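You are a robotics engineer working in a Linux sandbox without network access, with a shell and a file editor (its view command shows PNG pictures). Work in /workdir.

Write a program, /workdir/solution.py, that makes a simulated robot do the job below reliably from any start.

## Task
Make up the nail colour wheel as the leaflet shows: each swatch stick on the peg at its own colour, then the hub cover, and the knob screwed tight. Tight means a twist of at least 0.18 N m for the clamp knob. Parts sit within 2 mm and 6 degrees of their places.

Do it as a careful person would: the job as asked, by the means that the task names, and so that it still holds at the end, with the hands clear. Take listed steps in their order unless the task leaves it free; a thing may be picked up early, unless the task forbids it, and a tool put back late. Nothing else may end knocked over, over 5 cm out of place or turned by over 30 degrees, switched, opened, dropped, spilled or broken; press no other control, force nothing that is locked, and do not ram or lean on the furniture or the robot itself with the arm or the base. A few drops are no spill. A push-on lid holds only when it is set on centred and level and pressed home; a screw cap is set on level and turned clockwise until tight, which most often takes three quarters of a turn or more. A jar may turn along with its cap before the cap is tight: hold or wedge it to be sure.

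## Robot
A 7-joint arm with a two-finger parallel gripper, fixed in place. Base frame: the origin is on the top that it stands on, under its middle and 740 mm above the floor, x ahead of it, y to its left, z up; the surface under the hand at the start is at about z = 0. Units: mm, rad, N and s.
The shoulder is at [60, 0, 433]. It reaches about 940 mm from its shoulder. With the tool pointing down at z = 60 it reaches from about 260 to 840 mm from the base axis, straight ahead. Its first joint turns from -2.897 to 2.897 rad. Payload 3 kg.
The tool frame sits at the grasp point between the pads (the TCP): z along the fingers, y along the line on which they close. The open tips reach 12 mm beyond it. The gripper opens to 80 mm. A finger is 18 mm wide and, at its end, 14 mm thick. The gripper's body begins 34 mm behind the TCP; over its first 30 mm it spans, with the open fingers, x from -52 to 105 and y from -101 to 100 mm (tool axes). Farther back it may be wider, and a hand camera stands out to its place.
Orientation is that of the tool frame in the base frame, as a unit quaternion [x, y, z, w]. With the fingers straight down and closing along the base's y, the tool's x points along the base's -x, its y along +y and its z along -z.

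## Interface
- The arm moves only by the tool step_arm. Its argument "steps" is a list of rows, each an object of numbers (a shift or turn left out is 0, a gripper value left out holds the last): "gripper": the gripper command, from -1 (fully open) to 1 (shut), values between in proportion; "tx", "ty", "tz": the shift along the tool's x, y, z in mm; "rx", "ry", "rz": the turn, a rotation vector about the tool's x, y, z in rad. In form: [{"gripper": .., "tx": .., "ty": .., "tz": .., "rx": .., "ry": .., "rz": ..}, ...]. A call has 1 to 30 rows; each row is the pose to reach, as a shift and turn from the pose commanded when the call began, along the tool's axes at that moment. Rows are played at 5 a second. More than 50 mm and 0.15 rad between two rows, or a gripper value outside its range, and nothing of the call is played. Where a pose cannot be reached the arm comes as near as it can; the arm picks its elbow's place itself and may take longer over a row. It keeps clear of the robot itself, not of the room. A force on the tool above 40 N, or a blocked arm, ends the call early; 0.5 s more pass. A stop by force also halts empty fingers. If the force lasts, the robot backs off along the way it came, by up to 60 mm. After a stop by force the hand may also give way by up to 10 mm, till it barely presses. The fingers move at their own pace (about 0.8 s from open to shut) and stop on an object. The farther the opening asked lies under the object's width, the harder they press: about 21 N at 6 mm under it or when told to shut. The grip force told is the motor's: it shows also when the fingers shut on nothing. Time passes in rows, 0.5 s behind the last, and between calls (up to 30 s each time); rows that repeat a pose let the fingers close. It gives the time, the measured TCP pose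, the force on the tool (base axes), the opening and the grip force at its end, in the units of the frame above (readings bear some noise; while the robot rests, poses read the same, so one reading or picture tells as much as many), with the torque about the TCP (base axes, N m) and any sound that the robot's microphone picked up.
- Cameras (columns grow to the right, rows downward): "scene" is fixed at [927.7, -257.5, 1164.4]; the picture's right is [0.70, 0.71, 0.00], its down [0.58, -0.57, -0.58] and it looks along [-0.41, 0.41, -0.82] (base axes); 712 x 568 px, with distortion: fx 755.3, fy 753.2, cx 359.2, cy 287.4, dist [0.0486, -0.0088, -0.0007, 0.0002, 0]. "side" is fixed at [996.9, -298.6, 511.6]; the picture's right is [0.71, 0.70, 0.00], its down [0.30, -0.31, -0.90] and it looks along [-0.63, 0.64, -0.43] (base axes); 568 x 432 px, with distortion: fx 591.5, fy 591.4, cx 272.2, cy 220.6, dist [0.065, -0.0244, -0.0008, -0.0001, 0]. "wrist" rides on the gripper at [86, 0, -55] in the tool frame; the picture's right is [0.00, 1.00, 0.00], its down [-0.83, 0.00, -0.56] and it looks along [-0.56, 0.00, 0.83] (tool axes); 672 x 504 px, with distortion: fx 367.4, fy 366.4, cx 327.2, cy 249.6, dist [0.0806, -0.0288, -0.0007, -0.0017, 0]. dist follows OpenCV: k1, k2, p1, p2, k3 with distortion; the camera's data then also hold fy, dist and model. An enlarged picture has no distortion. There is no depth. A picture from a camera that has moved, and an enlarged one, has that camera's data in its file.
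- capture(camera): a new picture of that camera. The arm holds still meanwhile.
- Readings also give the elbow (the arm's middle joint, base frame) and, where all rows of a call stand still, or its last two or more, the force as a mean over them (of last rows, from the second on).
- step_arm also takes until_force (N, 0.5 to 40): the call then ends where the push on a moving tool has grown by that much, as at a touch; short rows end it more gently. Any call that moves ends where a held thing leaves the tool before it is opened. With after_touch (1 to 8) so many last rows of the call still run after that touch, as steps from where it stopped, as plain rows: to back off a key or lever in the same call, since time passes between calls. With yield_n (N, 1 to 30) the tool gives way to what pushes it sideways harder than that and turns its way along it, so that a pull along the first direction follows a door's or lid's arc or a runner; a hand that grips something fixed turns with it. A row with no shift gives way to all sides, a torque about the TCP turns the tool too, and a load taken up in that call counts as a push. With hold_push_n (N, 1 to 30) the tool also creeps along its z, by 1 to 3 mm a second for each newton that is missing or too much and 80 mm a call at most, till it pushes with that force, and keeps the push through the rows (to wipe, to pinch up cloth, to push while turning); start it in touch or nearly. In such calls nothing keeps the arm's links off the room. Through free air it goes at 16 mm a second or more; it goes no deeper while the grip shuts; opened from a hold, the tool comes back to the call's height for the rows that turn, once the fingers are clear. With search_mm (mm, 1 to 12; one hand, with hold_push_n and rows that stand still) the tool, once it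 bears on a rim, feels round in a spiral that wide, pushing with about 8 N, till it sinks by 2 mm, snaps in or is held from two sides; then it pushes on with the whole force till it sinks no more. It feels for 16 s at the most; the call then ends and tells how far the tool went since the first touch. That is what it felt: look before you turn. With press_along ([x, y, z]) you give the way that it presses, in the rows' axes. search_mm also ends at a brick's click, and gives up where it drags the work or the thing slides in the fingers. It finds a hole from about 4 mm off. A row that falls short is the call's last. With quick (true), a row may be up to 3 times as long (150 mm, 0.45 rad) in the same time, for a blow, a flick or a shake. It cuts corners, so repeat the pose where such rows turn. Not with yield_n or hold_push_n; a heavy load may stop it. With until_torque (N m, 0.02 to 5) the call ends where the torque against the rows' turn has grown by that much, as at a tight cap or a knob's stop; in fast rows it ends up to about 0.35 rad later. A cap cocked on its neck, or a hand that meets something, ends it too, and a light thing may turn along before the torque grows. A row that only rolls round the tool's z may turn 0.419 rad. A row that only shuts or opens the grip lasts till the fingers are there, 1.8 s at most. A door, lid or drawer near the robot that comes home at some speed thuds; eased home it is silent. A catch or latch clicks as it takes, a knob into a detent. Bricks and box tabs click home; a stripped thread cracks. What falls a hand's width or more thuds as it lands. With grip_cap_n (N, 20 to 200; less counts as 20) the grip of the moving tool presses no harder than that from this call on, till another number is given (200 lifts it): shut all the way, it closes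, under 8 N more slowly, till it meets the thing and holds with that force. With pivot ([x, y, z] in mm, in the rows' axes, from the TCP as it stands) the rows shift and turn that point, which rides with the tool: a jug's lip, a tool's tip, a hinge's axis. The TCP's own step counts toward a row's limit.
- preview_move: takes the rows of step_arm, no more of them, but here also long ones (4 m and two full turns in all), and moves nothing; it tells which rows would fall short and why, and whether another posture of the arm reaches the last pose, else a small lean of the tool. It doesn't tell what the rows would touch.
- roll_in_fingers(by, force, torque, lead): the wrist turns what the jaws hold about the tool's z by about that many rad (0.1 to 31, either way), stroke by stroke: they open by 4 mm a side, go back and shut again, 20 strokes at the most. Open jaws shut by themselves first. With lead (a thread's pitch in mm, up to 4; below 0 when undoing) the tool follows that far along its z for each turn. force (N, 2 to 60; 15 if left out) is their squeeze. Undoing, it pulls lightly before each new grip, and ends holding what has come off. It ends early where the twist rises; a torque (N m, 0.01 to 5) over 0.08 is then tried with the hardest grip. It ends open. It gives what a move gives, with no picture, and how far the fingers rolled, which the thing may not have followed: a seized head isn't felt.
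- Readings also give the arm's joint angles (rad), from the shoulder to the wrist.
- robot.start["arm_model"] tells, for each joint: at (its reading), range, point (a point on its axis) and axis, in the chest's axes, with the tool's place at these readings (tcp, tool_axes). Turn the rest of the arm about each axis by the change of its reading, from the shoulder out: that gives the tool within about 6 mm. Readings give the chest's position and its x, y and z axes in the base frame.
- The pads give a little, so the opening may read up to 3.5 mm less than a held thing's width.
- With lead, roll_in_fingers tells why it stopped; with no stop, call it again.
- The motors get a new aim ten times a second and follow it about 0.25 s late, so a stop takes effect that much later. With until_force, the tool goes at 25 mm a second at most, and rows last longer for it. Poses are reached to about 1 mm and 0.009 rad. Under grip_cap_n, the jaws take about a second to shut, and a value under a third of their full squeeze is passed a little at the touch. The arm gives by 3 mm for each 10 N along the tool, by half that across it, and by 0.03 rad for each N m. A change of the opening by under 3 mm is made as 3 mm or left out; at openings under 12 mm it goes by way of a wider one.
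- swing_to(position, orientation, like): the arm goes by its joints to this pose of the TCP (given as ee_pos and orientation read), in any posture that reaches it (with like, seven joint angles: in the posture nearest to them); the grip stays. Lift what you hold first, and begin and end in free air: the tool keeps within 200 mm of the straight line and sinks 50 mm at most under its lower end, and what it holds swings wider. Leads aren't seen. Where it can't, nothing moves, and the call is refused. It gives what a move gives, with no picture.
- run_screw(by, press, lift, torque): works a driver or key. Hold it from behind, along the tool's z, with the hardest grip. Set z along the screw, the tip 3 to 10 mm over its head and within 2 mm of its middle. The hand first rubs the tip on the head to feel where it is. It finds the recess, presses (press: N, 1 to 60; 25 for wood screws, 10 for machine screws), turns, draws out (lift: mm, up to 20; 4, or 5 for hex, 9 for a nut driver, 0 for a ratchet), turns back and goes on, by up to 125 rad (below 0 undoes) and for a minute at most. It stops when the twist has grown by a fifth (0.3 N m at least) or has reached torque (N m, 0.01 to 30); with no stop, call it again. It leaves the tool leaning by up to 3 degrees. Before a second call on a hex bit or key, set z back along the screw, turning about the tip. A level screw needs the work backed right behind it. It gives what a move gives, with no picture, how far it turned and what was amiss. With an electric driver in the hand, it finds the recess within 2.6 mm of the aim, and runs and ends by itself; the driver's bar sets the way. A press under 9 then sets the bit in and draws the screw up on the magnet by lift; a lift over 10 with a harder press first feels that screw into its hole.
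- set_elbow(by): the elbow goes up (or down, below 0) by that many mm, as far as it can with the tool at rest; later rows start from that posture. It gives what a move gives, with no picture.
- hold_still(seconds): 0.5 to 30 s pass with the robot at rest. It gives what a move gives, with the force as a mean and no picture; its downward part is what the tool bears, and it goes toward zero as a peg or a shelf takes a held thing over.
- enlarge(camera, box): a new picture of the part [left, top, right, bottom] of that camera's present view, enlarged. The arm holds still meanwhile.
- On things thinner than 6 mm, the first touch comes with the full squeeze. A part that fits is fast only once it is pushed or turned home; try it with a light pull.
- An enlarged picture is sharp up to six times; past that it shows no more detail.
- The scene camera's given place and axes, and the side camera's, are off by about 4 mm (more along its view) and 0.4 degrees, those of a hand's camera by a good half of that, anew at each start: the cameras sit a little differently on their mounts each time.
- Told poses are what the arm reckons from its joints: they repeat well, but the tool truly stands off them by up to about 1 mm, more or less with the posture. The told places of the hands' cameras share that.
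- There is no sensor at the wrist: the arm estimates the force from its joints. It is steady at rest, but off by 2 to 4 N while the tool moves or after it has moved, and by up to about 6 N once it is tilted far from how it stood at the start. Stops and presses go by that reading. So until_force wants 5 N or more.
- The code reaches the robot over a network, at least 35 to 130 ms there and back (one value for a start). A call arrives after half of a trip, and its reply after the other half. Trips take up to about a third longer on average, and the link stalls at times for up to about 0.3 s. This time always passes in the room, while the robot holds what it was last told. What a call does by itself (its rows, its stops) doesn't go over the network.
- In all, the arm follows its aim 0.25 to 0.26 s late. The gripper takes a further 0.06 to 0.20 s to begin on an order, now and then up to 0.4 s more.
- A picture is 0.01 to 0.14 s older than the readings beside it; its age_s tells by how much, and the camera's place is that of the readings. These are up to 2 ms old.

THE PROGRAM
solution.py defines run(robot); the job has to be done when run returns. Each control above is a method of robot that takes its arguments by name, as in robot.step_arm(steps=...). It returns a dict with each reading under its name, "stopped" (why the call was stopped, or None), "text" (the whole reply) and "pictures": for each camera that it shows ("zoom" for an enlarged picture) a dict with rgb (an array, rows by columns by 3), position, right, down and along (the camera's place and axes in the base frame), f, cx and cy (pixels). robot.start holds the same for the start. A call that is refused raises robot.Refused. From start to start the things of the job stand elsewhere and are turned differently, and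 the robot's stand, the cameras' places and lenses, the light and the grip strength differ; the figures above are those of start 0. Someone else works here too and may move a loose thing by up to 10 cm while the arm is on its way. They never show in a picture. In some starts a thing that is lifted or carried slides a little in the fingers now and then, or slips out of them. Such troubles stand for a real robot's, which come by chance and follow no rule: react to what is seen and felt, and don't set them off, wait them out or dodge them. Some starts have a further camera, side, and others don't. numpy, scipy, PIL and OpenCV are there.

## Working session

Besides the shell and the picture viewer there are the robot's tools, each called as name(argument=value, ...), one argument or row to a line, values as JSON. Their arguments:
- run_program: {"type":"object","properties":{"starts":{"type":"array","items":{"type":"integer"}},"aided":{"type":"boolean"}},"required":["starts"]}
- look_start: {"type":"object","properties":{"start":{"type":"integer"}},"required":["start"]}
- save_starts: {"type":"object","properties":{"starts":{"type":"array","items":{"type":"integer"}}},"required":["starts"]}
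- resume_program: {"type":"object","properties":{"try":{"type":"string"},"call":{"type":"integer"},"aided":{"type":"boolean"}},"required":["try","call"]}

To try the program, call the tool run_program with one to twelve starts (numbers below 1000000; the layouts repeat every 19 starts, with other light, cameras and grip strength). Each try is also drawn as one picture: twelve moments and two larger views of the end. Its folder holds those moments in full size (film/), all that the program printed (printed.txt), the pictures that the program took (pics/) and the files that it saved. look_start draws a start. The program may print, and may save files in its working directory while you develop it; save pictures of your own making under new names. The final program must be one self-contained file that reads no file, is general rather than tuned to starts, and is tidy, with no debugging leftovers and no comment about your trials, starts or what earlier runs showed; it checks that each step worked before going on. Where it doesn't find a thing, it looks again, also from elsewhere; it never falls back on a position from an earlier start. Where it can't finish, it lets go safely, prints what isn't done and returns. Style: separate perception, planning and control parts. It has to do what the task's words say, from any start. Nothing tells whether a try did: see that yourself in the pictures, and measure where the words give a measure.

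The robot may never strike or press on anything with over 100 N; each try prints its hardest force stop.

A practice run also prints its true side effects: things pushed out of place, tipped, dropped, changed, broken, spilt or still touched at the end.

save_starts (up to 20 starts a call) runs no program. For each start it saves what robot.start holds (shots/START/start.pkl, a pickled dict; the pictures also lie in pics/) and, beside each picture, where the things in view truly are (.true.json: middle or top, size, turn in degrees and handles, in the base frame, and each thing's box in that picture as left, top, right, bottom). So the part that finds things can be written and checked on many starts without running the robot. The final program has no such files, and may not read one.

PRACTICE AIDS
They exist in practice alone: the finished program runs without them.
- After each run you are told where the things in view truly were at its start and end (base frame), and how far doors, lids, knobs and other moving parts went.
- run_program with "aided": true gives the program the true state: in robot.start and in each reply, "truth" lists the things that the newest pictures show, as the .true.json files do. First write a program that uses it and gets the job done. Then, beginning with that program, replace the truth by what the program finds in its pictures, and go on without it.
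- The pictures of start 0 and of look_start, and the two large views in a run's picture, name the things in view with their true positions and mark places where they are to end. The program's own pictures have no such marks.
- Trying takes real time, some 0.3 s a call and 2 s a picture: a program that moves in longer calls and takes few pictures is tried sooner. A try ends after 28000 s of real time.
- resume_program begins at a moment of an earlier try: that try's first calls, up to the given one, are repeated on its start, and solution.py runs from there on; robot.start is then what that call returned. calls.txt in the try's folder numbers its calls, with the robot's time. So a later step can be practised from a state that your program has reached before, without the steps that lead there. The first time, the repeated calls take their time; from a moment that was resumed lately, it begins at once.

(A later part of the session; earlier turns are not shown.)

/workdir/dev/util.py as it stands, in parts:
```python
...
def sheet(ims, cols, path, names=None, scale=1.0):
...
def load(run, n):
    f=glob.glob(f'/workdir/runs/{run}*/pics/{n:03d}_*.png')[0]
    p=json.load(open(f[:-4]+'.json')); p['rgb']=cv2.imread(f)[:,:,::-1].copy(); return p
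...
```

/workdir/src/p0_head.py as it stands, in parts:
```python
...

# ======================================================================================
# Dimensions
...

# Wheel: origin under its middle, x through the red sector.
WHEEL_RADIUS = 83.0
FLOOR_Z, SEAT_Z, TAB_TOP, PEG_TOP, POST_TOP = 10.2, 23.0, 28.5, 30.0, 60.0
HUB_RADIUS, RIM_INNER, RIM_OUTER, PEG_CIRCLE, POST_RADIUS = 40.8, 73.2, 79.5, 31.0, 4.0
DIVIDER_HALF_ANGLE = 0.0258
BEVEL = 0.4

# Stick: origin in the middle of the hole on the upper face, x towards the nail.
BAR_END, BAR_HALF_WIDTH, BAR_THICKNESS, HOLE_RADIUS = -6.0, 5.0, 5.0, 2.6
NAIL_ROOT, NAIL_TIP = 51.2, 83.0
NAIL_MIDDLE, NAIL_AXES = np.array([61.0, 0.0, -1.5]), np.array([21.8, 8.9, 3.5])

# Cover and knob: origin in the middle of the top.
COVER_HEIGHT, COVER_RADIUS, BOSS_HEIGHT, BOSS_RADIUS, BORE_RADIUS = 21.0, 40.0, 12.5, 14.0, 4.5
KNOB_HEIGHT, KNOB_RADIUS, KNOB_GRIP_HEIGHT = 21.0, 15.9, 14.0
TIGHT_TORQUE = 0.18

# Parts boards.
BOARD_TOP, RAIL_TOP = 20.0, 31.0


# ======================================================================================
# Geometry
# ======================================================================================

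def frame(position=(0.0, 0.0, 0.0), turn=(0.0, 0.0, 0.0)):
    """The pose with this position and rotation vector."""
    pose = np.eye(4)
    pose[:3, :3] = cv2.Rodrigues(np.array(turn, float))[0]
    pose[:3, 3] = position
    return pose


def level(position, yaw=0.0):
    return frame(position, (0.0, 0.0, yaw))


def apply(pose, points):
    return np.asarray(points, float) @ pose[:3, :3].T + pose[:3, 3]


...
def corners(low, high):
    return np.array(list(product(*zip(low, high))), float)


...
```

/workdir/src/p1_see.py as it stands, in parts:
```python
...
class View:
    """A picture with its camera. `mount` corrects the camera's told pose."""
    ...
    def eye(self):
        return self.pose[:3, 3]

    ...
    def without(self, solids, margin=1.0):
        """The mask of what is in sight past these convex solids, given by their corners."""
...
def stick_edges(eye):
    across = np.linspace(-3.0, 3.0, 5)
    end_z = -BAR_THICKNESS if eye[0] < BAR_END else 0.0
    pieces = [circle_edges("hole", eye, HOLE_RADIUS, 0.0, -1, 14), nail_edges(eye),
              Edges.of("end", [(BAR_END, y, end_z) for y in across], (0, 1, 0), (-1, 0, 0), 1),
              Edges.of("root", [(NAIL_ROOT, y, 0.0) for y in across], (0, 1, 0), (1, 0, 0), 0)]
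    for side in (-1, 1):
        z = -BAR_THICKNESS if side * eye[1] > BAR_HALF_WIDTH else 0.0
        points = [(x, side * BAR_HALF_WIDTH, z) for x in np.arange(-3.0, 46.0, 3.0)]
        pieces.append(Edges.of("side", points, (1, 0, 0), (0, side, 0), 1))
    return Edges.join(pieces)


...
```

```bash
cd /workdir && cat dev/base.py dev/util.py dev/mk.sh; cat dev/geo.py | head -60
```

```text
import numpy as np, cv2, pickle
from scipy.spatial.transform import Rotation as Rot

def down(yaw, lean=0.0):
    """tool pointing down; yaw = heading of the tool's -x"""
    return Rot.from_euler('z', yaw).as_matrix() @ np.diag([-1., 1., -1.]) @ Rot.from_euler('y', lean).as_matrix()

class Arm:
    def __init__(s, robot):
        s.r = robot; s.last = robot.start; s.yaw = 0.0; s.lean = 0.0
        s.sync()
    def sync(s):
        s.p = np.array(s.last['ee_pos'], float); s.R = Rot.from_quat(s.last['orientation']).as_matrix()
    def rows(s, p, yaw, lean, mm=40, rad=0.12):
        n = max(1, int(np.ceil(max(np.linalg.norm(p-s.p)/mm, np.hypot(yaw-s.yaw, lean-s.lean)/rad))))
        return [(s.p+(p-s.p)*i/n, down(s.yaw+(yaw-s.yaw)*i/n, s.lean+(lean-s.lean)*i/n)) for i in range(1, n+1)]
    def enc(s, poses, grip=None):
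        rows = []
        for p, R in poses:
            a = s.R.T @ (p - s.p); b = Rot.from_matrix(s.R.T @ R).as_rotvec()
            row = dict(tx=a[0], ty=a[1], tz=a[2], rx=b[0], ry=b[1], rz=b[2])
            if grip is not None: row['gripper'] = grip
            rows.append({k: float(v) for k, v in row.items()})
        return rows
    def go(s, p, yaw=None, lean=0.0, grip=None, mm=40, rad=0.12, **kw):
        yaw = s.yaw if yaw is None else yaw
        poses = s.rows(np.array(p, float), yaw, lean, mm, rad); poses.append(poses[-1])
        s.yaw, s.lean = yaw, lean
        for i in range(0, len(poses), 20):
            part = poses[i:i+20]
            s.last = s.r.step_arm(steps=s.enc(part, grip), **kw)
            if s.last['stopped'] or np.linalg.norm(s.last['ee_pos'] - part[-1][0]) > 3:
                print('OFF', p, yaw, s.last['text']); s.sync(); return s.last
            s.p, s.R = part[-1]
        return s.last
    def preview(s, way):
        return s.r.preview_move(steps=s.enc([(np.array(p, float), down(y, l)) for p, y, l in way]))
import pickle, numpy as np, cv2
def sheet(ims, cols, path, names=None, scale=1.0):
    out=[]
    h=max(i.shape[0] for i in ims); w=max(i.shape[1] for i in ims)
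    for k,i in enumerate(ims):
        c=np.zeros((h,w,3),np.uint8); c[:i.shape[0],:i.shape[1]]=i[:,:,::-1]
        if scale!=1: c=cv2.resize(c,None,fx=scale,fy=scale,interpolation=cv2.INTER_AREA)
        if names: cv2.putText(c,str(names[k]),(5,20),0,0.6,(0,255,255),2)
        out.append(c)
    while len(out)%cols: out.append(out[0]*0)
    cv2.imwrite(path,np.vstack([np.hstack(out[i:i+cols]) for i in range(0,len(out),cols)]))
import json, glob, os
def load(run, n):
    f=glob.glob(f'/workdir/runs/{run}*/pics/{n:03d}_*.png')[0]
    p=json.load(open(f[:-4]+'.json')); p['rgb']=cv2.imread(f)[:,:,::-1].copy(); return p
def draw(view, outline, pose, im=None, clear=None, k=1):
    import sol
    im=view.image.astype(np.uint8).copy() if im is None else im
    m=sol.match_edges(view,outline,pose,1.1,clear); e=m.errors(view,pose)
    for p,f,r in zip(view.project(sol.apply(pose,m.edges.point)),m.found,e):
        cv2.circle(im,tuple(int(round(x)) for x in p),k,(0,255,0) if f and abs(r)<0.45 else (255,0,0),-1)
    return im
#!/bin/bash
cd /workdir; cat src/p[0-9]*.py > dev/sol.py; cp dev/sol.py solution.py
if [ -n "$1" ]; then cat "$1" >> solution.py; fi
python3 -m py_compile solution.py
import numpy as np, cv2
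from scipy.spatial.transform import Rotation as Rot
from scipy.optimize import least_squares
class View:
    def __init__(s, pic):
        s.rgb=np.asarray(pic['rgb']); s.img=s.rgb.astype(np.float32)
        M=np.column_stack([pic['right'],pic['down'],pic['along']]); u,_,v=np.linalg.svd(M)
        s.R0=u@v; s.p0=np.array(pic['position'],float); s.R=s.R0; s.p=s.p0
        s.f=np.array([pic['f'],pic.get('fy',pic['f'])]); s.c=np.array([pic['cx'],pic['cy']]); s.dist=np.array(pic.get('dist',np.zeros(5)),float)
    def fix(s,h):
        s.R=s.R0@Rot.from_rotvec(h[3:6]).as_matrix(); s.p=s.p0+s.R0@h[:3]; return s
    def project(s,P):
        q=(np.asarray(P,float)-s.p)@s.R; x=q[...,0]/q[...,2]; y=q[...,1]/q[...,2]
        k1,k2,p1,p2,k3=s.dist; r=x*x+y*y; g=1+r*(k1+r*(k2+r*k3))
        return np.stack([x*g+2*p1*x*y+p2*(r+2*x*x), y*g+p1*(r+2*y*y)+2*p2*x*y],-1)*s.f+s.c
    def sample(s,uv):
        uv=uv.astype(np.float32)
        return cv2.remap(s.img,uv[...,0],uv[...,1],cv2.INTER_LINEAR)
    def plan(s,c,half,z,res,yaw=0):
        a=np.arange(-half,half+1e-6,res); X,Y=np.meshgrid(a,-a)
        cs,sn=np.cos(yaw),np.sin(yaw)
        return s.sample(s.project(np.stack([c[0]+cs*X-sn*Y,c[1]+sn*X+cs*Y,X*0+z],-1)))
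    def ray(s,uv):
        n=cv2.undistortPoints(np.array(uv,float).reshape(-1,1,2),np.array([[s.f[0],0,s.c[0]],[0,s.f[1],s.c[1]],[0,0,1]]),s.dist).reshape(-1,2)
        return np.c_[n,np.ones(len(n))]@s.R.T
    def onz(s,uv,z):
        d=s.ray(uv); return s.p+d*((z-s.p[2])/d[:,2])[:,None]
def edges(v,P,T,pol,reach,img=None):
    """returns found points, normals, strength. T: offset direction (3D) across the edge and tangent"""
    Tn,Tt=T
    uv=v.project(P); t=v.project(P+0.2*Tt)-uv; t/=np.linalg.norm(t,axis=1)[:,None]
    n=np.c_[-t[:,1],t[:,0]]; sg=np.sign(((v.project(P+0.2*Tn)-uv)*n).sum(1)); n*=sg[:,None]
    s=np.arange(-reach-2,reach+2.01,0.5)
    prof=sum(v.sample(uv[:,None]+s[None,:,None]*n[:,None]+k*t[:,None]) for k in (-2,-1,0,1,2))/5
    from scipy.ndimage import gaussian_filter1d
    g=gaussian_filter1d(prof,1.5,axis=1,order=1)*2
    m=np.linalg.norm(g,axis=2)*np.where((g.sum(2)*pol[:,None]>=0),1,0)
    m[:,:4]=0;m[:,-4:]=0
    i=np.clip(m.argmax(1),1,len(s)-2); k=np.arange(len(P)); a,b,c=m[k,i-1],m[k,i],m[k,i+1]
    d=s[i]+0.5*0.5*(a-c)/np.minimum(a-2*b+c,-1e-6)
    h,w=v.img.shape[:2]; ins=(uv[:,0]>reach+4)&(uv[:,0]<w-reach-4)&(uv[:,1]>reach+4)&(uv[:,1]<h-reach-4)
    return uv+d[:,None]*n,n,b*ins*(a>0)*(c>0)
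```

View /workdir/start0/pics/000_scene.png

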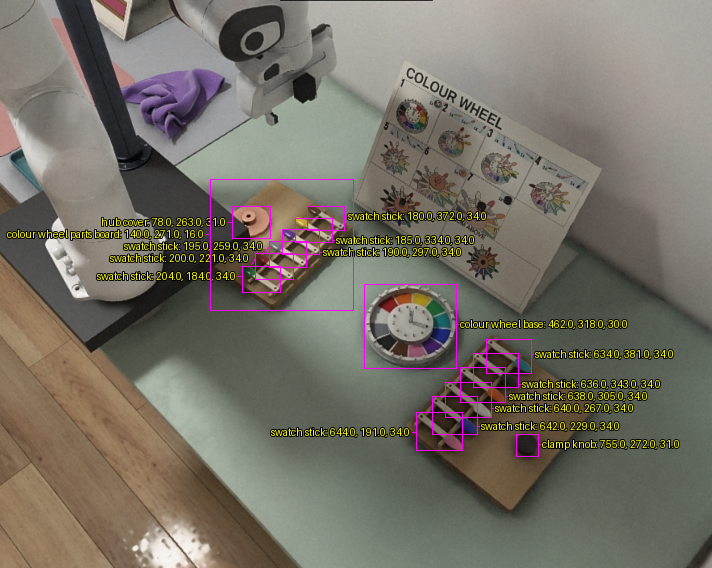

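View /workdir/start0/pics/000_wrist.png

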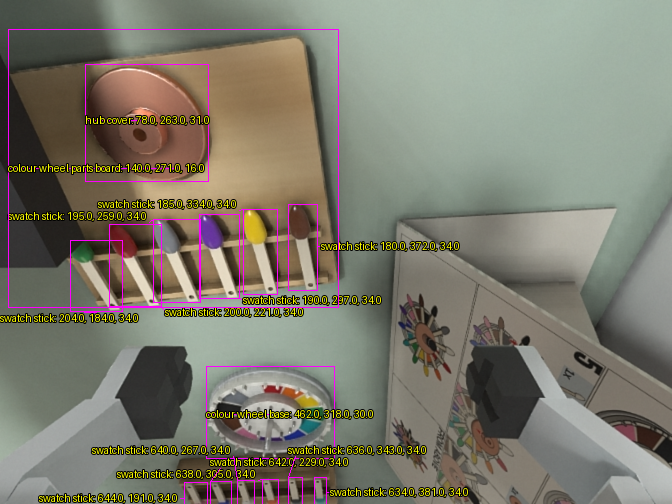

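```bash
cd /workdir && python3 -c "
import json
t=json.load(open('shots/13/pics/000_scene.true.json'))
print(type(t))
for x in (t if isinstance(t,list) else t.get('things',t)): print(x)
"; ls runs/005_start13/pics | head -50; cat runs/005_start13/solution.py | tail -70
```

```text
<class 'dict'>
{'name': 'colour wheel base', 'centre': [453.0, 334.0, 30.0], 'size': [166.0, 166.0, 60.0], 'yaw': 177.0, 'tilt': 0, 'foot_top_z': [0.0, 60.0], 'box': [336, 304, 463, 400]}
{'name': 'swatch stick', 'centre': [206.0, 241.0, 34.0], 'size': [89.0, 18.0, 7.0], 'yaw': 174.0, 'tilt': 0, 'foot_top_z': [31.0, 38.0], 'box': [214, 271, 249, 302]}
{'name': 'swatch stick', 'centre': [630.0, 305.0, 34.0], 'size': [89.0, 18.0, 7.0], 'yaw': 1.0, 'tilt': 0, 'foot_top_z': [31.0, 38.0], 'box': [461, 396, 528, 442]}
{'name': 'swatch stick', 'centre': [217.0, 355.0, 34.0], 'size': [89.0, 18.0, 7.0], 'yaw': 174.0, 'tilt': 0, 'foot_top_z': [31.0, 38.0], 'box': [280, 247, 317, 275]}
{'name': 'swatch stick', 'centre': [203.0, 204.0, 34.0], 'size': [89.0, 18.0, 7.0], 'yaw': 174.0, 'tilt': 0, 'foot_top_z': [31.0, 38.0], 'box': [189, 279, 225, 311]}
{'name': 'swatch stick', 'centre': [629.0, 381.0, 34.0], 'size': [89.0, 18.0, 7.0], 'yaw': 1.0, 'tilt': 0, 'foot_top_z': [31.0, 38.0], 'box': [501, 366, 567, 408]}
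{'name': 'swatch stick', 'centre': [631.0, 229.0, 34.0], 'size': [89.0, 18.0, 7.0], 'yaw': 1.0, 'tilt': 0, 'foot_top_z': [31.0, 38.0], 'box': [417, 428, 485, 479]}
{'name': 'swatch stick', 'centre': [214.0, 317.0, 34.0], 'size': [89.0, 18.0, 7.0], 'yaw': 174.0, 'tilt': 0, 'foot_top_z': [31.0, 38.0], 'box': [259, 255, 295, 283]}
{'name': 'swatch stick', 'centre': [632.0, 191.0, 34.0], 'size': [89.0, 18.0, 7.0], 'yaw': 1.0, 'tilt': 0, 'foot_top_z': [31.0, 38.0], 'box': [393, 445, 461, 499]}
{'name': 'swatch stick', 'centre': [221.0, 393.0, 34.0], 'size': [89.0, 18.0, 7.0], 'yaw': 174.0, 'tilt': 0, 'foot_top_z': [31.0, 38.0], 'box': [301, 239, 338, 266]}
{'name': 'swatch stick', 'centre': [629.0, 343.0, 34.0], 'size': [89.0, 18.0, 7.0], 'yaw': 1.0, 'tilt': 0, 'foot_top_z': [31.0, 38.0], 'box': [482, 380, 548, 424]}
{'name': 'swatch stick', 'centre': [210.0, 279.0, 34.0], 'size': [89.0, 18.0, 7.0], 'yaw': 174.0, 'tilt': 0, 'foot_top_z': [31.0, 38.0], 'box': [236, 263, 272, 292]}
{'name': 'swatch stick', 'centre': [630.0, 267.0, 34.0], 'size': [89.0, 18.0, 7.0], 'yaw': 1.0, 'tilt': 0, 'foot_top_z': [31.0, 38.0], 'box': [440, 412, 507, 459]}
{'name': 'hub cover', 'centre': [97.0, 309.0, 31.0], 'size': [80.0, 80.0, 21.0], 'yaw': 174.0, 'tilt': 0, 'foot_top_z': [20.0, 41.0], 'box': [200, 230, 252, 260]}
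{'name': 'clamp knob', 'centre': [746.0, 268.0, 31.0], 'size': [32.0, 32.0, 21.0], 'yaw': -179.0, 'tilt': 0, 'foot_top_z': [20.0, 41.0], 'box': [546, 480, 581, 515]}
{'name': 'colour wheel leaflet', 'centre': [402.0, 564.0, 133.0], 'size': [420.0, 193.0, 265.0], 'yaw': 0.0, 'tilt': 0, 'foot_top_z': [0.0, 265.0], 'box': [341, 75, 670, 368]}
000_scene.json
000_scene.png
000_side.json
000_side.png
000_wrist.json
000_wrist.png
010_zoom.json
010_zoom.png
011_zoom.json
011_zoom.png
014_zoom.json
014_zoom.png
015_zoom.json
015_zoom.png
017_zoom.json
017_zoom.png
018_zoom.json
018_zoom.png
020_zoom.json
020_zoom.png
021_zoom.json
021_zoom.png
024_zoom.json
024_zoom.png
025_zoom.json
025_zoom.png
027_zoom.json
027_zoom.png
028_zoom.json
028_zoom.png
034_zoom.json
034_zoom.png
035_zoom.json
035_zoom.png
039_zoom.json
039_zoom.png
040_zoom.json
040_zoom.png
044_zoom.json
044_zoom.png
045_zoom.json
045_zoom.png
048_zoom.json
048_zoom.png
049_zoom.json
049_zoom.png
054_zoom.json
054_zoom.png
055_zoom.json
055_zoom.png
            if grip is not None: row['gripper'] = grip
            rows.append({k: float(v) for k, v in row.items()})
        return rows
    def go(s, p, yaw=None, lean=0.0, grip=None, mm=40, rad=0.12, **kw):
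        yaw = s.yaw if yaw is None else yaw
        poses = s.rows(np.array(p, float), yaw, lean, mm, rad); poses.append(poses[-1])
        s.yaw, s.lean = yaw, lean
        for i in range(0, len(poses), 20):
            part = poses[i:i+20]
            s.last = s.r.step_arm(steps=s.enc(part, grip), **kw)
            if s.last['stopped'] or np.linalg.norm(s.last['ee_pos'] - part[-1][0]) > 3:
                print('OFF', p, yaw, s.last['text']); s.sync(); return s.last
            s.p, s.R = part[-1]
        return s.last
    def preview(s, way):
        return s.r.preview_move(steps=s.enc([(np.array(p, float), down(y, l)) for p, y, l in way]))

def run(robot):
    a = Arm(robot)
    out = {}
    def keep(name, r):
        out[name] = dict(pic=list(r['pictures'].values())[0], pose=(a.last['ee_pos'], a.last['orientation']), q=a.last['joint angles'], width=a.last['width'])
    def look(target, yaw, dist, tilt=0.0):
        R = down(yaw, tilt)
        cam = np.array([86, 0, -55.]); along = np.array([-0.56, 0, 0.83])
        p = np.array(target) - R @ (cam + along*dist)
        a.go(p, yaw, tilt)
    def full(name):
        keep(name, robot.capture(camera='wrist'))
    def zoom(name, k=2.0, c=(327, 250)):
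        w, h = 336/k, 252/k
        keep(name, robot.enlarge(camera='wrist', box=[int(c[0]-w), int(c[1]-h), int(c[0]+w), int(c[1]+h)]))
    def ext(name, cam, P, half):
        pic = robot.start['pictures'][cam]; d = np.array(P) - pic['position']; z = d @ pic['along']
        u = pic['cx'] + pic['f']*(d @ pic['right'])/z; v = pic['cy'] + pic['f']*(d @ pic['down'])/z; h = half*pic['f']/z
        H, W = pic['rgb'].shape[:2]
        keep(name, robot.enlarge(camera=cam, box=[int(max(0, u-h*1.25)), int(max(0, v-h)), int(min(W, u+h*1.25)), int(min(H, v+h))]))
    print(robot.start['pictures']['side']['position'])
    a.go([450, 200, 250], 0)
    for way in ([([250, 150, 200], np.pi*0.98, 0), ([200, 150, 200], np.pi*0.98, 0), ([200, 150, 40], np.pi*0.98, 0)],
                [([250, 150, 200], 0, 0), ([230, 150, 200], 0, 0), ([230, 150, 40], 0, 0)],
                [([250, 300, 200], 1.57, 0), ([100, 240, 200], 1.57, 0), ([100, 240, 40], 1.57, 0)],
                [([250, 300, 200], 0, 0), ([100, 260, 200], 0, 0), ([100, 260, 40], 0, 0)],
                [([800, 200, 200], 0, 0), ([900, 200, 40], 0, 0)],
                [([450, 200, 250], -1.5, 0), ([450, 200, 250], -3, 0)],
                [([450, 200, 250], 1.5, 0), ([450, 200, 250], 3, 0), ([450, 200, 250], 4.5, 0), ([450, 200, 250], 5.5, 0)]):
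        r = a.preview(way); print(way[-1], '->', {k: v for k, v in r.items()})
    P = np.array([520, 60, 120.])
    for i, yaw in enumerate([-0.8, 0, 0.8, 1.6, 2.4, 3.2]):
        a.go(P, yaw, grip=0.6)
        ext(f'hand{i}', 'scene', P+[0, 0, 70], 130); ext(f'hands{i}', 'side', P+[0, 0, 70], 130)
        print(a.last['joint angles'])
    a.go([560, 250, 200], 0, grip=-1); print(a.last['joint angles'])
    for i, (yaw, t, dist) in enumerate([(0, 0, 130), (0, 0, 200), (0.8, 0, 140), (1.57, 0, 150), (-1.2, 0, 150), (2.4, 0, 150), (3.14, 0, 150)]):
        a.go(a.p + [0, 0, 40])
        look([630, 305, 33], yaw, dist, t)
        zoom(f'stick{i}', 1.2); zoom(f'stick{i}z', 2.4); print(a.last['joint angles'])
    for i, yaw in enumerate([1.57, 0, -1.2]):
        a.go(a.p + [0, 0, 40])
        look([746, 268, 31], yaw, 140)
        zoom(f'knob{i}z', 4); print(a.last['joint angles'])
    a.go([400, 280, 260], 0)
    a.go([200, 330, 260], 1.57)
    for i, yaw in enumerate([3.14, 2.3, 4.0, 0.8]):
        look([97, 309, 31], yaw, 240)
        full(f'cover{i}'); zoom(f'cover{i}z', 4); print(a.last['joint angles'])
    for i, yaw in enumerate([2.3, 3.14, 4.0]):
        look([150, 215, 100], yaw, 220)
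        full(f'plate{i}'); print(a.last['joint angles'])
    pickle.dump(out, open('out.pkl', 'wb'))
```

```bash
cd /workdir && python3 -c "
import sys; sys.path.insert(0,'dev')
import pickle, util
o=pickle.load(open('runs/004_start13/out.pkl','rb'))
print(list(o.keys()))
for k in o: print(k, o[k]['pic']['rgb'].shape, o[k].get('pose'))
util.sheet([o[k]['pic']['rgb'] for k in ['wheel0z','wheel1z','wheel2','wheel3zz']],2,'dev/a.png',scale=0.8)
"
```

```text
['fingerL', 'fingerR', 'fing16', 'fing16z', 'wheel0', 'wheel0z', 'wheel0zz', 'wheel1', 'wheel1z', 'wheel1zz', 'wheel2', 'wheel2z', 'wheel2zz', 'wheel3', 'wheel3z', 'wheel3zz', 'wheel4', 'wheel4z', 'wheel4zz', 'wheel5', 'wheel5z', 'wheel5zz', 'stick0', 'stick0z', 'stick1', 'stick1z', 'stick2', 'stick2z', 'stick3', 'stick3z', 'knob0', 'knob0z', 'knob1', 'knob1z', 'cover0', 'cover0z', 'cover1', 'cover1z', 'sideknob', 'sidecover', 'sidehand', 'sidehand2']
fingerL (506, 672, 3) ([453.2, 300.1, 259.8], [0.0, 1.0, 0.0, 0.0])
fingerR (506, 672, 3) ([453.2, 300.1, 259.8], [0.0, 1.0, 0.0, 0.0])
fing16 (504, 672, 3) ([453.3, 299.9, 260.1], [0.0, 1.0, 0.0, 0.0])
fing16z (506, 672, 3) ([453.3, 299.9, 260.1], [0.0, 1.0, 0.0, 0.0])
wheel0 (504, 672, 3) ([443.8, 357.8, 131.3], [0.564, 0.826, 0.0, -0.001])
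wheel0z (506, 672, 3) ([443.8, 357.8, 131.3], [0.564, 0.826, 0.0, -0.001])
wheel0zz (506, 672, 3) ([443.8, 357.8, 131.3], [0.564, 0.826, 0.0, -0.001])
wheel1 (504, 672, 3) ([428.1, 341.3, 130.9], [0.151, 0.989, 0.002, 0.001])
wheel1z (506, 672, 3) ([428.1, 341.3, 130.9], [0.151, 0.989, 0.002, 0.001])
wheel1zz (506, 672, 3) ([428.1, 341.3, 130.9], [0.151, 0.989, 0.002, 0.001])
wheel2 (504, 672, 3) ([431.7, 319.3, 130.9], [-0.297, 0.955, -0.001, 0.0])
wheel2z (506, 672, 3) ([431.7, 319.3, 130.9], [-0.297, 0.955, -0.001, 0.0])
wheel2zz (506, 672, 3) ([431.7, 319.3, 130.9], [-0.297, 0.955, -0.001, 0.0])
wheel3 (504, 672, 3) ([453.2, 308.0, 130.7], [0.707, -0.707, 0.0, 0.001])
wheel3z (506, 672, 3) ([453.2, 308.0, 130.7], [0.707, -0.707, 0.0, 0.001])
wheel3zz (506, 672, 3) ([453.2, 308.0, 130.7], [0.707, -0.707, 0.0, 0.001])
wheel4 (504, 672, 3) ([473.9, 318.2, 130.6], [0.948, -0.317, 0.0, 0.001])
wheel4z (506, 672, 3) ([473.9, 318.2, 130.6], [0.948, -0.317, 0.0, 0.001])
wheel4zz (506, 672, 3) ([473.9, 318.2, 130.6], [0.948, -0.317, 0.0, 0.001])
wheel5 (504, 672, 3) ([478.6, 337.7, 131.1], [0.997, 0.078, -0.002, -0.001])
wheel5z (506, 672, 3) ([478.6, 337.7, 131.1], [0.997, 0.078, -0.002, -0.001])
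wheel5zz (506, 672, 3) ([478.6, 337.7, 131.1], [0.997, 0.078, -0.002, -0.001])
stick0 (504, 672, 3) ([566.1, 320.5, 128.9], [0.614, 0.79, 0.002, 0.004])
stick0z (506, 672, 3) ([566.1, 320.5, 128.9], [0.614, 0.79, 0.002, 0.004])
stick1 (504, 672, 3) ([566.5, 319.7, 168.5], [0.614, 0.79, 0.002, 0.004])
stick1z (506, 672, 3) ([566.5, 319.7, 168.5], [0.614, 0.79, 0.002, 0.004])
stick2 (504, 672, 3) ([535.4, 319.4, 217.3], [0.961, 0.119, 0.249, -0.03])
stick2z (506, 672, 3) ([535.4, 319.4, 217.3], [0.961, 0.119, 0.249, -0.03])
stick3 (504, 672, 3) ([553.9, 324.3, 211.1], [0.577, 0.799, 0.167, -0.016])
stick3z (506, 672, 3) ([553.9, 324.3, 211.1], [0.577, 0.799, 0.167, -0.016])
knob0 (504, 672, 3) ([540.0, 453.9, 216.4], [0.969, 0.178, 0.112, -0.127])
knob0z (506, 672, 3) ([540.0, 453.9, 216.4], [0.969, 0.178, 0.112, -0.127])
knob1 (504, 672, 3) ([544.2, 463.7, 220.4], [0.811, -0.559, -0.012, -0.169])
knob1z (506, 672, 3) ([544.2, 463.7, 220.4], [0.811, -0.559, -0.012, -0.169])
cover0 (504, 672, 3) ([686.9, -113.1, 210.0], [0.883, 0.439, 0.142, -0.091])
cover0z (506, 672, 3) ([686.9, -113.1, 210.0], [0.883, 0.439, 0.142, -0.091])
cover1 (504, 672, 3) ([701.5, -138.6, 204.6], [0.985, 0.041, 0.092, -0.14])
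cover1z (506, 672, 3) ([701.5, -138.6, 204.6], [0.985, 0.041, 0.092, -0.14])
sideknob (571, 712, 3) ([701.5, -138.6, 204.6], [0.985, 0.041, 0.092, -0.14])
sidecover (571, 712, 3) ([701.5, -138.6, 204.6], [0.985, 0.041, 0.092, -0.14])
sidehand (568, 712, 3) ([701.5, -138.6, 204.6], [0.985, 0.041, 0.092, -0.14])
sidehand2 (432, 568, 3) ([701.5, -138.6, 204.6], [0.985, 0.041, 0.092, -0.14])
```

View /workdir/dev/a.png

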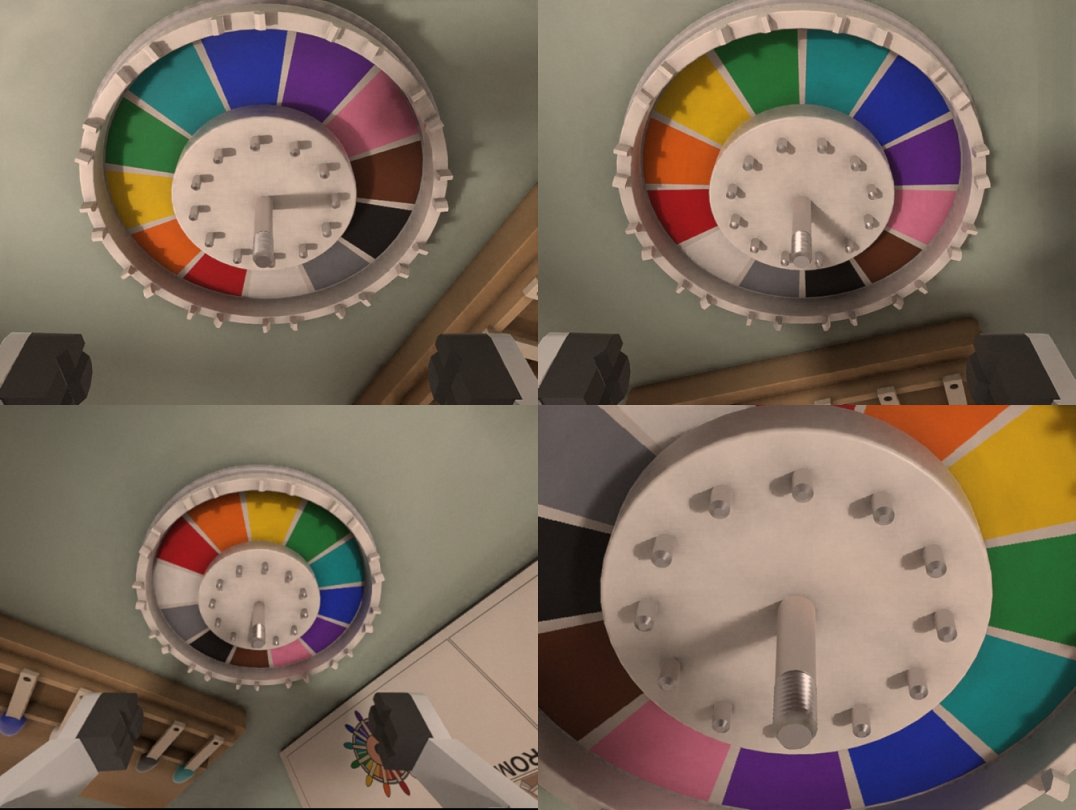

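```bash
cd /workdir && python3 -c "
import sys; sys.path.insert(0,'dev')
import pickle, util, numpy as np
L=pickle.load(open('dev/layouts.pkl','rb'))
for s in range(19):
    d={}
    for n,c,y in L[s]: d.setdefault(n,[]).append((tuple(int(v) for v in c[:2]),int(y)))
    st=pickle.load(open(f'shots/{s}/start.pkl','rb'))
    print(s,'ee',st['ee_pos'],'W',d.get('colour wheel base'),'C',d.get('hub cover'),'K',d.get('clamp knob'),'L',d.get('colour wheel leaflet'), list(st['pictures']))
    print('    ',sorted(d['swatch stick']))
util.sheet([pickle.load(open(f'shots/{s}/start.pkl','rb'))['pictures']['scene']['rgb'] for s in (1,5,6,9)],2,'dev/a.png',names=[1,5,6,9])
print(st.keys())
"
```

```text
0 ee [83.0, 393.8, 243.6] W [((462, 318), 85)] C [((78, 263), -173)] K [((755, 272), -177)] L None ['scene', 'wrist', 'side']
     [((180, 372), -173), ((185, 334), -173), ((190, 297), -173), ((195, 259), -173), ((200, 221), -173), ((204, 184), -173), ((634, 381), 3), ((636, 343), 3), ((638, 305), 3), ((640, 267), 3), ((642, 229), 3), ((644, 191), 3)]
1 ee [508.9, 192.7, 337.6] W [((326, -100), -67)] C [((515, 191), 67)] K [((67, -297), 39)] L None ['scene', 'wrist', 'side']
     [((108, -166), -141), ((132, -195), -141), ((156, -225), -141), ((180, -254), -141), ((204, -283), -141), ((228, -313), -141), ((383, 121), 67), ((418, 106), 67), ((453, 92), 67), ((488, 77), 67), ((523, 62), 67), ((558, 48), 67)]
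2 ee [116.9, 388.1, 303.6] W [((440, 300), 87)] C [((72, 262), -172)] K [((748, 269), 180)] L None ['scene', 'wrist', 'side']
     [((173, 371), -172), ((178, 334), -172), ((183, 296), -172), ((188, 258), -172), ((193, 221), -172), ((198, 183), -172), ((633, 194), 0), ((633, 232), 0), ((633, 270), 0), ((633, 308), 0), ((633, 346), 0), ((633, 384), 0)]
3 ee [395.3, 256.9, 272.3] W [((432, 299), 8)] C [((101, 308), 174)] K [((762, 264), -174)] L None ['scene', 'wrist', 'side']
     [((206, 202), 174), ((210, 240), 174), ((214, 277), 174), ((217, 315), 174), ((221, 353), 174), ((225, 391), 174), ((635, 366), 6), ((639, 329), 6), ((643, 291), 6), ((647, 253), 6), ((651, 215), 6), ((655, 177), 6)]
4 ee [515.6, 24.9, 336.1] W [((440, 283), 137)] C [((93, 309), 174)] K [((764, 265), -179)] L None ['scene', 'wrist', 'side']
     [((197, 202), 174), ((201, 240), 174), ((205, 278), 174), ((210, 315), 174), ((214, 353), 174), ((218, 391), 174), ((647, 378), 1), ((648, 340), 1), ((649, 264), 1), ((649, 302), 1), ((650, 188), 1), ((650, 226), 1)]
5 ee [384.9, 247.7, 247.5] W [((208, 517), -126)] C [((41, 266), -135)] K [((500, 682), -140)] L None ['scene', 'wrist', 'side']
     [((55, 415), -135), ((82, 388), -135), ((109, 361), -135), ((136, 335), -135), ((163, 308), -135), ((190, 281), -135), ((338, 696), 40), ((362, 667), 40), ((387, 638), 40), ((411, 609), 40), ((436, 579), 40), ((460, 550), 40)]
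6 ee [483.5, -40.3, 307.5] W [((415, 280), 11)] C [((87, 283), 170)] K [((765, 250), 168)] L None ['scene', 'wrist', 'side']
     [((184, 170), 170), ((190, 207), 170), ((197, 244), 170), ((203, 282), 170), ((210, 319), 170), ((216, 357), 170), ((636, 201), -12), ((644, 238), -12), ((653, 275), -12), ((661, 312), -12), ((669, 349), -12), ((677, 387), -12)]
7 ee [516.8, 5.3, 328.9] W [((398, 335), -82)] C [((94, 279), -168)] K [((693, 272), -177)] L None ['scene', 'wrist', 'side']
     [((186, 396), -168), ((194, 359), -168), ((202, 322), -168), ((211, 285), -168), ((219, 248), -168), ((227, 211), -168), ((572, 380), 3), ((574, 342), 3), ((576, 304), 3), ((578, 267), 3), ((580, 229), 3), ((582, 191), 3)]
8 ee [481.8, -57.2, 259.8] W [((430, 320), 23)] C [((109, 272), 178)] K [((741, 241), 169)] L None ['scene', 'wrist', 'side']
     [((222, 173), 178), ((223, 211), 178), ((224, 249), 178), ((225, 287), 178), ((226, 325), 178), ((227, 363), 178), ((613, 190), -11), ((621, 227), -11), ((628, 265), -11), ((636, 302), -11), ((643, 339), -11), ((651, 376), -11)]
9 ee [393.9, 283.4, 283.7] W [((197, 436), -138)] C [((-33, 256), -142)] K [((425, 668), -126)] L None ['scene', 'wrist', 'side']
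     [((0, 402), -142), ((23, 372), -142), ((47, 342), -142), ((70, 312), -142), ((93, 282), -142), ((117, 252), -142), ((264, 643), 54), ((295, 620), 54), ((326, 598), 54), ((356, 576), 54), ((387, 553), 54), ((418, 531), 54)]
10 ee [481.0, -64.6, 282.1] W [((485, 268), -73)] C [((156, 260), 178)] K [((816, 207), -164)] L None ['scene', 'wrist', 'side']
     [((267, 161), 178), ((269, 199), 178), ((270, 237), 178), ((272, 275), 178), ((273, 313), 178), ((275, 351), 178), ((673, 284), 16), ((684, 248), 16), ((694, 212), 16), ((705, 175), 16), ((716, 139), 16), ((727, 102), 16)]
11 ee [202.9, 436.2, 317.8] W [((440, 276), 169)] C [((99, 244), -170)] K [((759, 245), -178)] L [((445, 541), 9)] ['scene', 'wrist', 'side']
     [((195, 358), -170), ((202, 321), -170), ((209, 284), -170), ((216, 246), -170), ((223, 209), -170), ((230, 171), -170), ((641, 356), 2), ((642, 318), 2), ((643, 280), 2), ((644, 242), 2), ((645, 204), 2), ((646, 166), 2)]
12 ee [531.5, 170.1, 291.8] W [((440, 315), -161)] C [((122, 274), -166)] K [((790, 251), 176)] L None ['scene', 'wrist', 'side']
     [((212, 393), -166), ((221, 356), -166), ((230, 319), -166), ((239, 282), -166), ((248, 246), -166), ((257, 209), -166), ((670, 184), -4), ((673, 222), -4), ((675, 260), -4), ((678, 298), -4), ((680, 336), -4), ((683, 374), -4)]
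13 ee [463.7, 313.6, 349.2] W [((453, 334), 177)] C [((97, 309), 174)] K [((746, 268), -179)] L [((402, 564), 0)] ['scene', 'wrist', 'side']
     [((203, 204), 174), ((206, 241), 174), ((210, 279), 174), ((214, 317), 174), ((217, 355), 174), ((221, 393), 174), ((629, 343), 1), ((629, 381), 1), ((630, 267), 1), ((630, 305), 1), ((631, 229), 1), ((632, 191), 1)]
14 ee [500.1, 251.0, 243.4] W [((434, 265), 75)] C [((116, 248), 178)] K [((791, 181), -178)] L [((530, 509), -2)] ['scene', 'wrist', 'side']
     [((227, 149), 178), ((229, 187), 178), ((230, 225), 178), ((231, 263), 178), ((233, 301), 178), ((234, 339), 178), ((673, 293), 2), ((674, 255), 2), ((675, 217), 2), ((676, 179), 2), ((677, 141), 2), ((678, 103), 2)]
15 ee [509.9, 15.6, 271.4] W [((436, 269), 27)] C [((132, 259), -175)] K [((793, 291), -163)] L None ['scene', 'wrist', 'side']
     [((238, 364), -175), ((242, 326), -175), ((245, 288), -175), ((248, 250), -175), ((252, 212), -175), ((255, 175), -175), ((650, 369), 17), ((661, 332), 17), ((672, 296), 17), ((682, 259), 17), ((693, 223), 17), ((704, 187), 17)]
16 ee [478.3, 80.6, 284.8] W [((478, 282), -15)] C [((136, 253), 168)] K [((811, 206), -164)] L None ['scene', 'wrist', 'side']
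     [((229, 136), 168), ((237, 174), 168), ((245, 211), 168), ((253, 248), 168), ((260, 285), 168), ((268, 322), 168), ((668, 283), 16), ((679, 247), 16), ((690, 210), 16), ((700, 174), 16), ((711, 138), 16), ((722, 101), 16)]
17 ee [261.8, 440.4, 297.8] W [((447, 313), -66)] C [((96, 260), 173)] K [((768, 273), -171)] L [((472, 559), -6)] ['scene', 'wrist', 'side']
     [((198, 151), 173), ((203, 188), 173), ((208, 226), 173), ((213, 264), 173), ((218, 301), 173), ((223, 339), 173), ((636, 369), 9), ((642, 331), 9), ((648, 294), 9), ((654, 256), 9), ((660, 219), 9), ((666, 181), 9)]
18 ee [627.4, 240.2, 241.5] W [((490, 224), 78)] C [((174, 253), 161)] K [((822, 192), 162)] L None ['scene', 'wrist', 'side']
     [((253, 126), 161), ((265, 162), 161), ((277, 198), 161), ((289, 234), 161), ((301, 270), 161), ((313, 306), 161), ((689, 156), -18), ((701, 193), -18), ((713, 229), -18), ((725, 265), -18), ((736, 301), -18), ((748, 337), -18)]
dict_keys(['stopped', 'text', 'time_s', 'ee_pos', 'orientation', 'force', 'ft_torque', 'width', 'grasp_force', 'joint angles', 'elbow', 'chest position', 'chest axes', 'pictures', 'arm_model'])
```

View /workdir/dev/a.png

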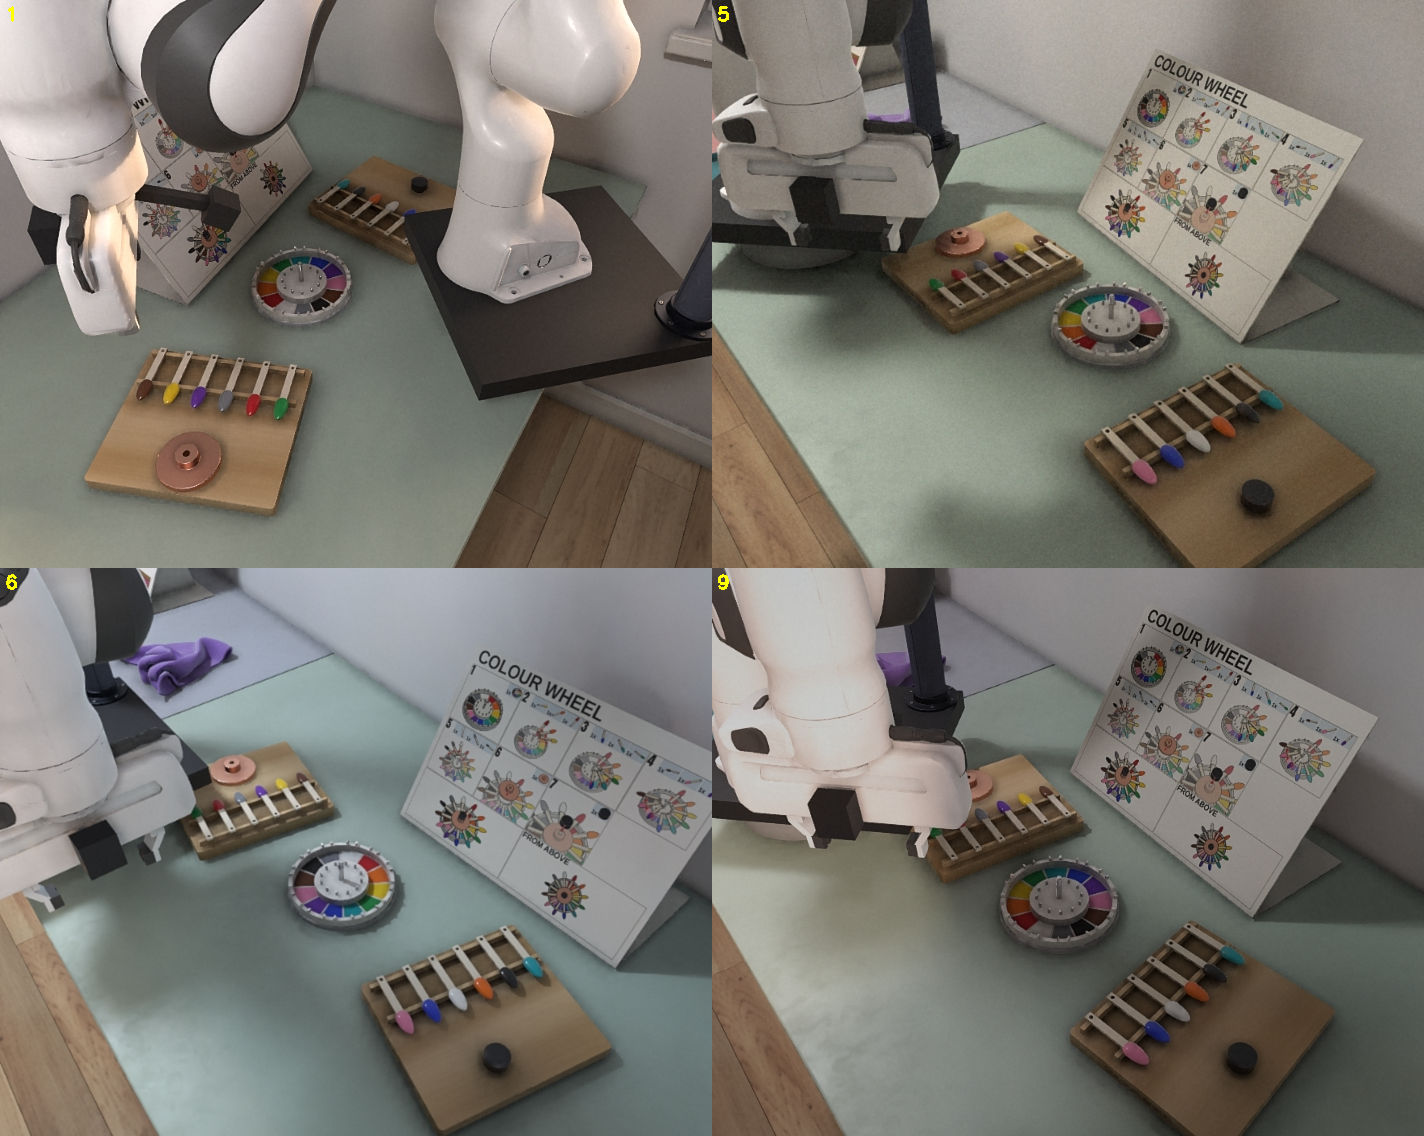

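```bash
cd /workdir && python3 - <<'E'
import re
s=open('src/p0_head.py').read()
a=s.index('# Wheel: origin'); b=s.index('# ======',a)
s=s[:a]+'''# Wheel: origin under its middle, x through the red sector.
WHEEL_RADIUS = 83.0
FLOOR_Z, SEAT_Z, TAB_TOP, PEG_TOP, POST_TOP = 9.0, 21.7, 27.5, 29.2, 60.5
HUB_RADIUS, RIM_INNER, RIM_OUTER, PEG_CIRCLE, POST_RADIUS = 41.0, 74.0, 80.0, 31.0, 4.0
DIVIDER_HALF_ANGLE = 0.0258
BEVEL = 0.3

# Stick: origin in the middle of the hole on the upper face, x towards the nail.
BAR_END, BAR_HALF_WIDTH, BAR_THICKNESS, HOLE_RADIUS = -5.75, 4.96, 4.0, 2.35
NAIL_ROOT, NAIL_TIP = 51.7, 83.0
NAIL_MIDDLE, NAIL_AXES = np.array([60.9, 0.0, -2.7]), np.array([22.6, 8.73, 5.6])

# Cover and knob: origin in the middle of the top.
COVER_HEIGHT, COVER_RADIUS, BOSS_HEIGHT, BOSS_RADIUS, BORE_RADIUS = 20.8, 40.1, 13.5, 14.0, 4.4
KNOB_HEIGHT, KNOB_RADIUS, KNOB_GRIP_HEIGHT = 21.0, 15.9, 13.2
TIGHT_TORQUE = 0.18

# Parts boards.
BOARD_TOP, RAIL_TOP = 20.0, 31.0

# Hand, in the tool frame.
FULL_OPENING, TIP, FINGER_HALF_WIDTH, FINGER_THICKNESS, PALM = 80.0, 12.0, 9.0, 14.0, -34.0
CAMERA_PLACE, CAMERA_AXIS = np.array([86.0, 0.0, -55.0]), np.array([-0.56, 0.0, 0.83])


'''+s[b:]
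s=s.rstrip()+'''


def hand_pose(position, yaw, lean=0.0, roll=0.0):
    """The tool pointing down with its camera looking along `yaw`; `lean` lowers the camera."""
    return level(position, yaw) @ frame(turn=(roll, 0, 0)) @ frame(turn=(0, np.pi - lean, 0))


def fingers(opening):
    """The corners of the two fingers in the tool frame."""
    gap = opening / 2
    tip = corners((-FINGER_HALF_WIDTH, gap, -6.0), (FINGER_HALF_WIDTH, gap + FINGER_THICKNESS, TIP))
    root = corners((-11.0, gap, PALM), (11.0, gap + 30.0, PALM))
    return [np.vstack([tip, root]) * [1, side, 1] for side in (-1, 1)]


'''
open('src/p0_head.py','w').write(s)
s=open('src/p1_see.py').read()
s=s.replace("-BAR_THICKNESS if eye[0]","BEVEL - BAR_THICKNESS if eye[0]").replace("z = -BAR_THICKNESS if side","z = BEVEL - BAR_THICKNESS if side")
open('src/p1_see.py','w').write(s)
E
dev/mk.sh; cat > dev/t_mask.py <<'E'
import sys; sys.path.insert(0,'/workdir/dev')
import pickle, util, numpy as np, cv2
from sol import *
o=pickle.load(open('/workdir/runs/004_start13/out.pkl','rb'))
mount=frame((1.9,-0.33,-0.34),(0.0008,0.0008,0))
print(hand_pose((0,0,0),0,0.2).round(2), apply(hand_pose((0,0,0),0,0.2),CAMERA_PLACE))
ims=[]
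for k,w in (('fing16',15.7),('wheel2',80),('fing16z',15.7),('fingerL',80)):
    v=View(o[k]['pic'],mount); p,q=o[k]['pose']; H=frame(p,Rotation.from_quat(q).as_rotvec())
    c=v.without([apply(H,f) for f in fingers(w)],0.0)
    im=np.clip(v.image*1.6,0,255).astype(np.uint8).copy()
    cs,_=cv2.findContours(c,cv2.RETR_LIST,cv2.CHAIN_APPROX_NONE); cv2.drawContours(im,cs,-1,(0,255,0),1); ims.append(im)
util.sheet(ims,2,'/workdir/dev/a.png')
E
python3 dev/t_mask.py
```

```text
[[-0.98  0.    0.2   0.  ]
 [ 0.    1.    0.    0.  ]
 [-0.2   0.   -0.98  0.  ]
 [ 0.    0.    0.    1.  ]] [-95.21253889   0.          36.81809933]
```

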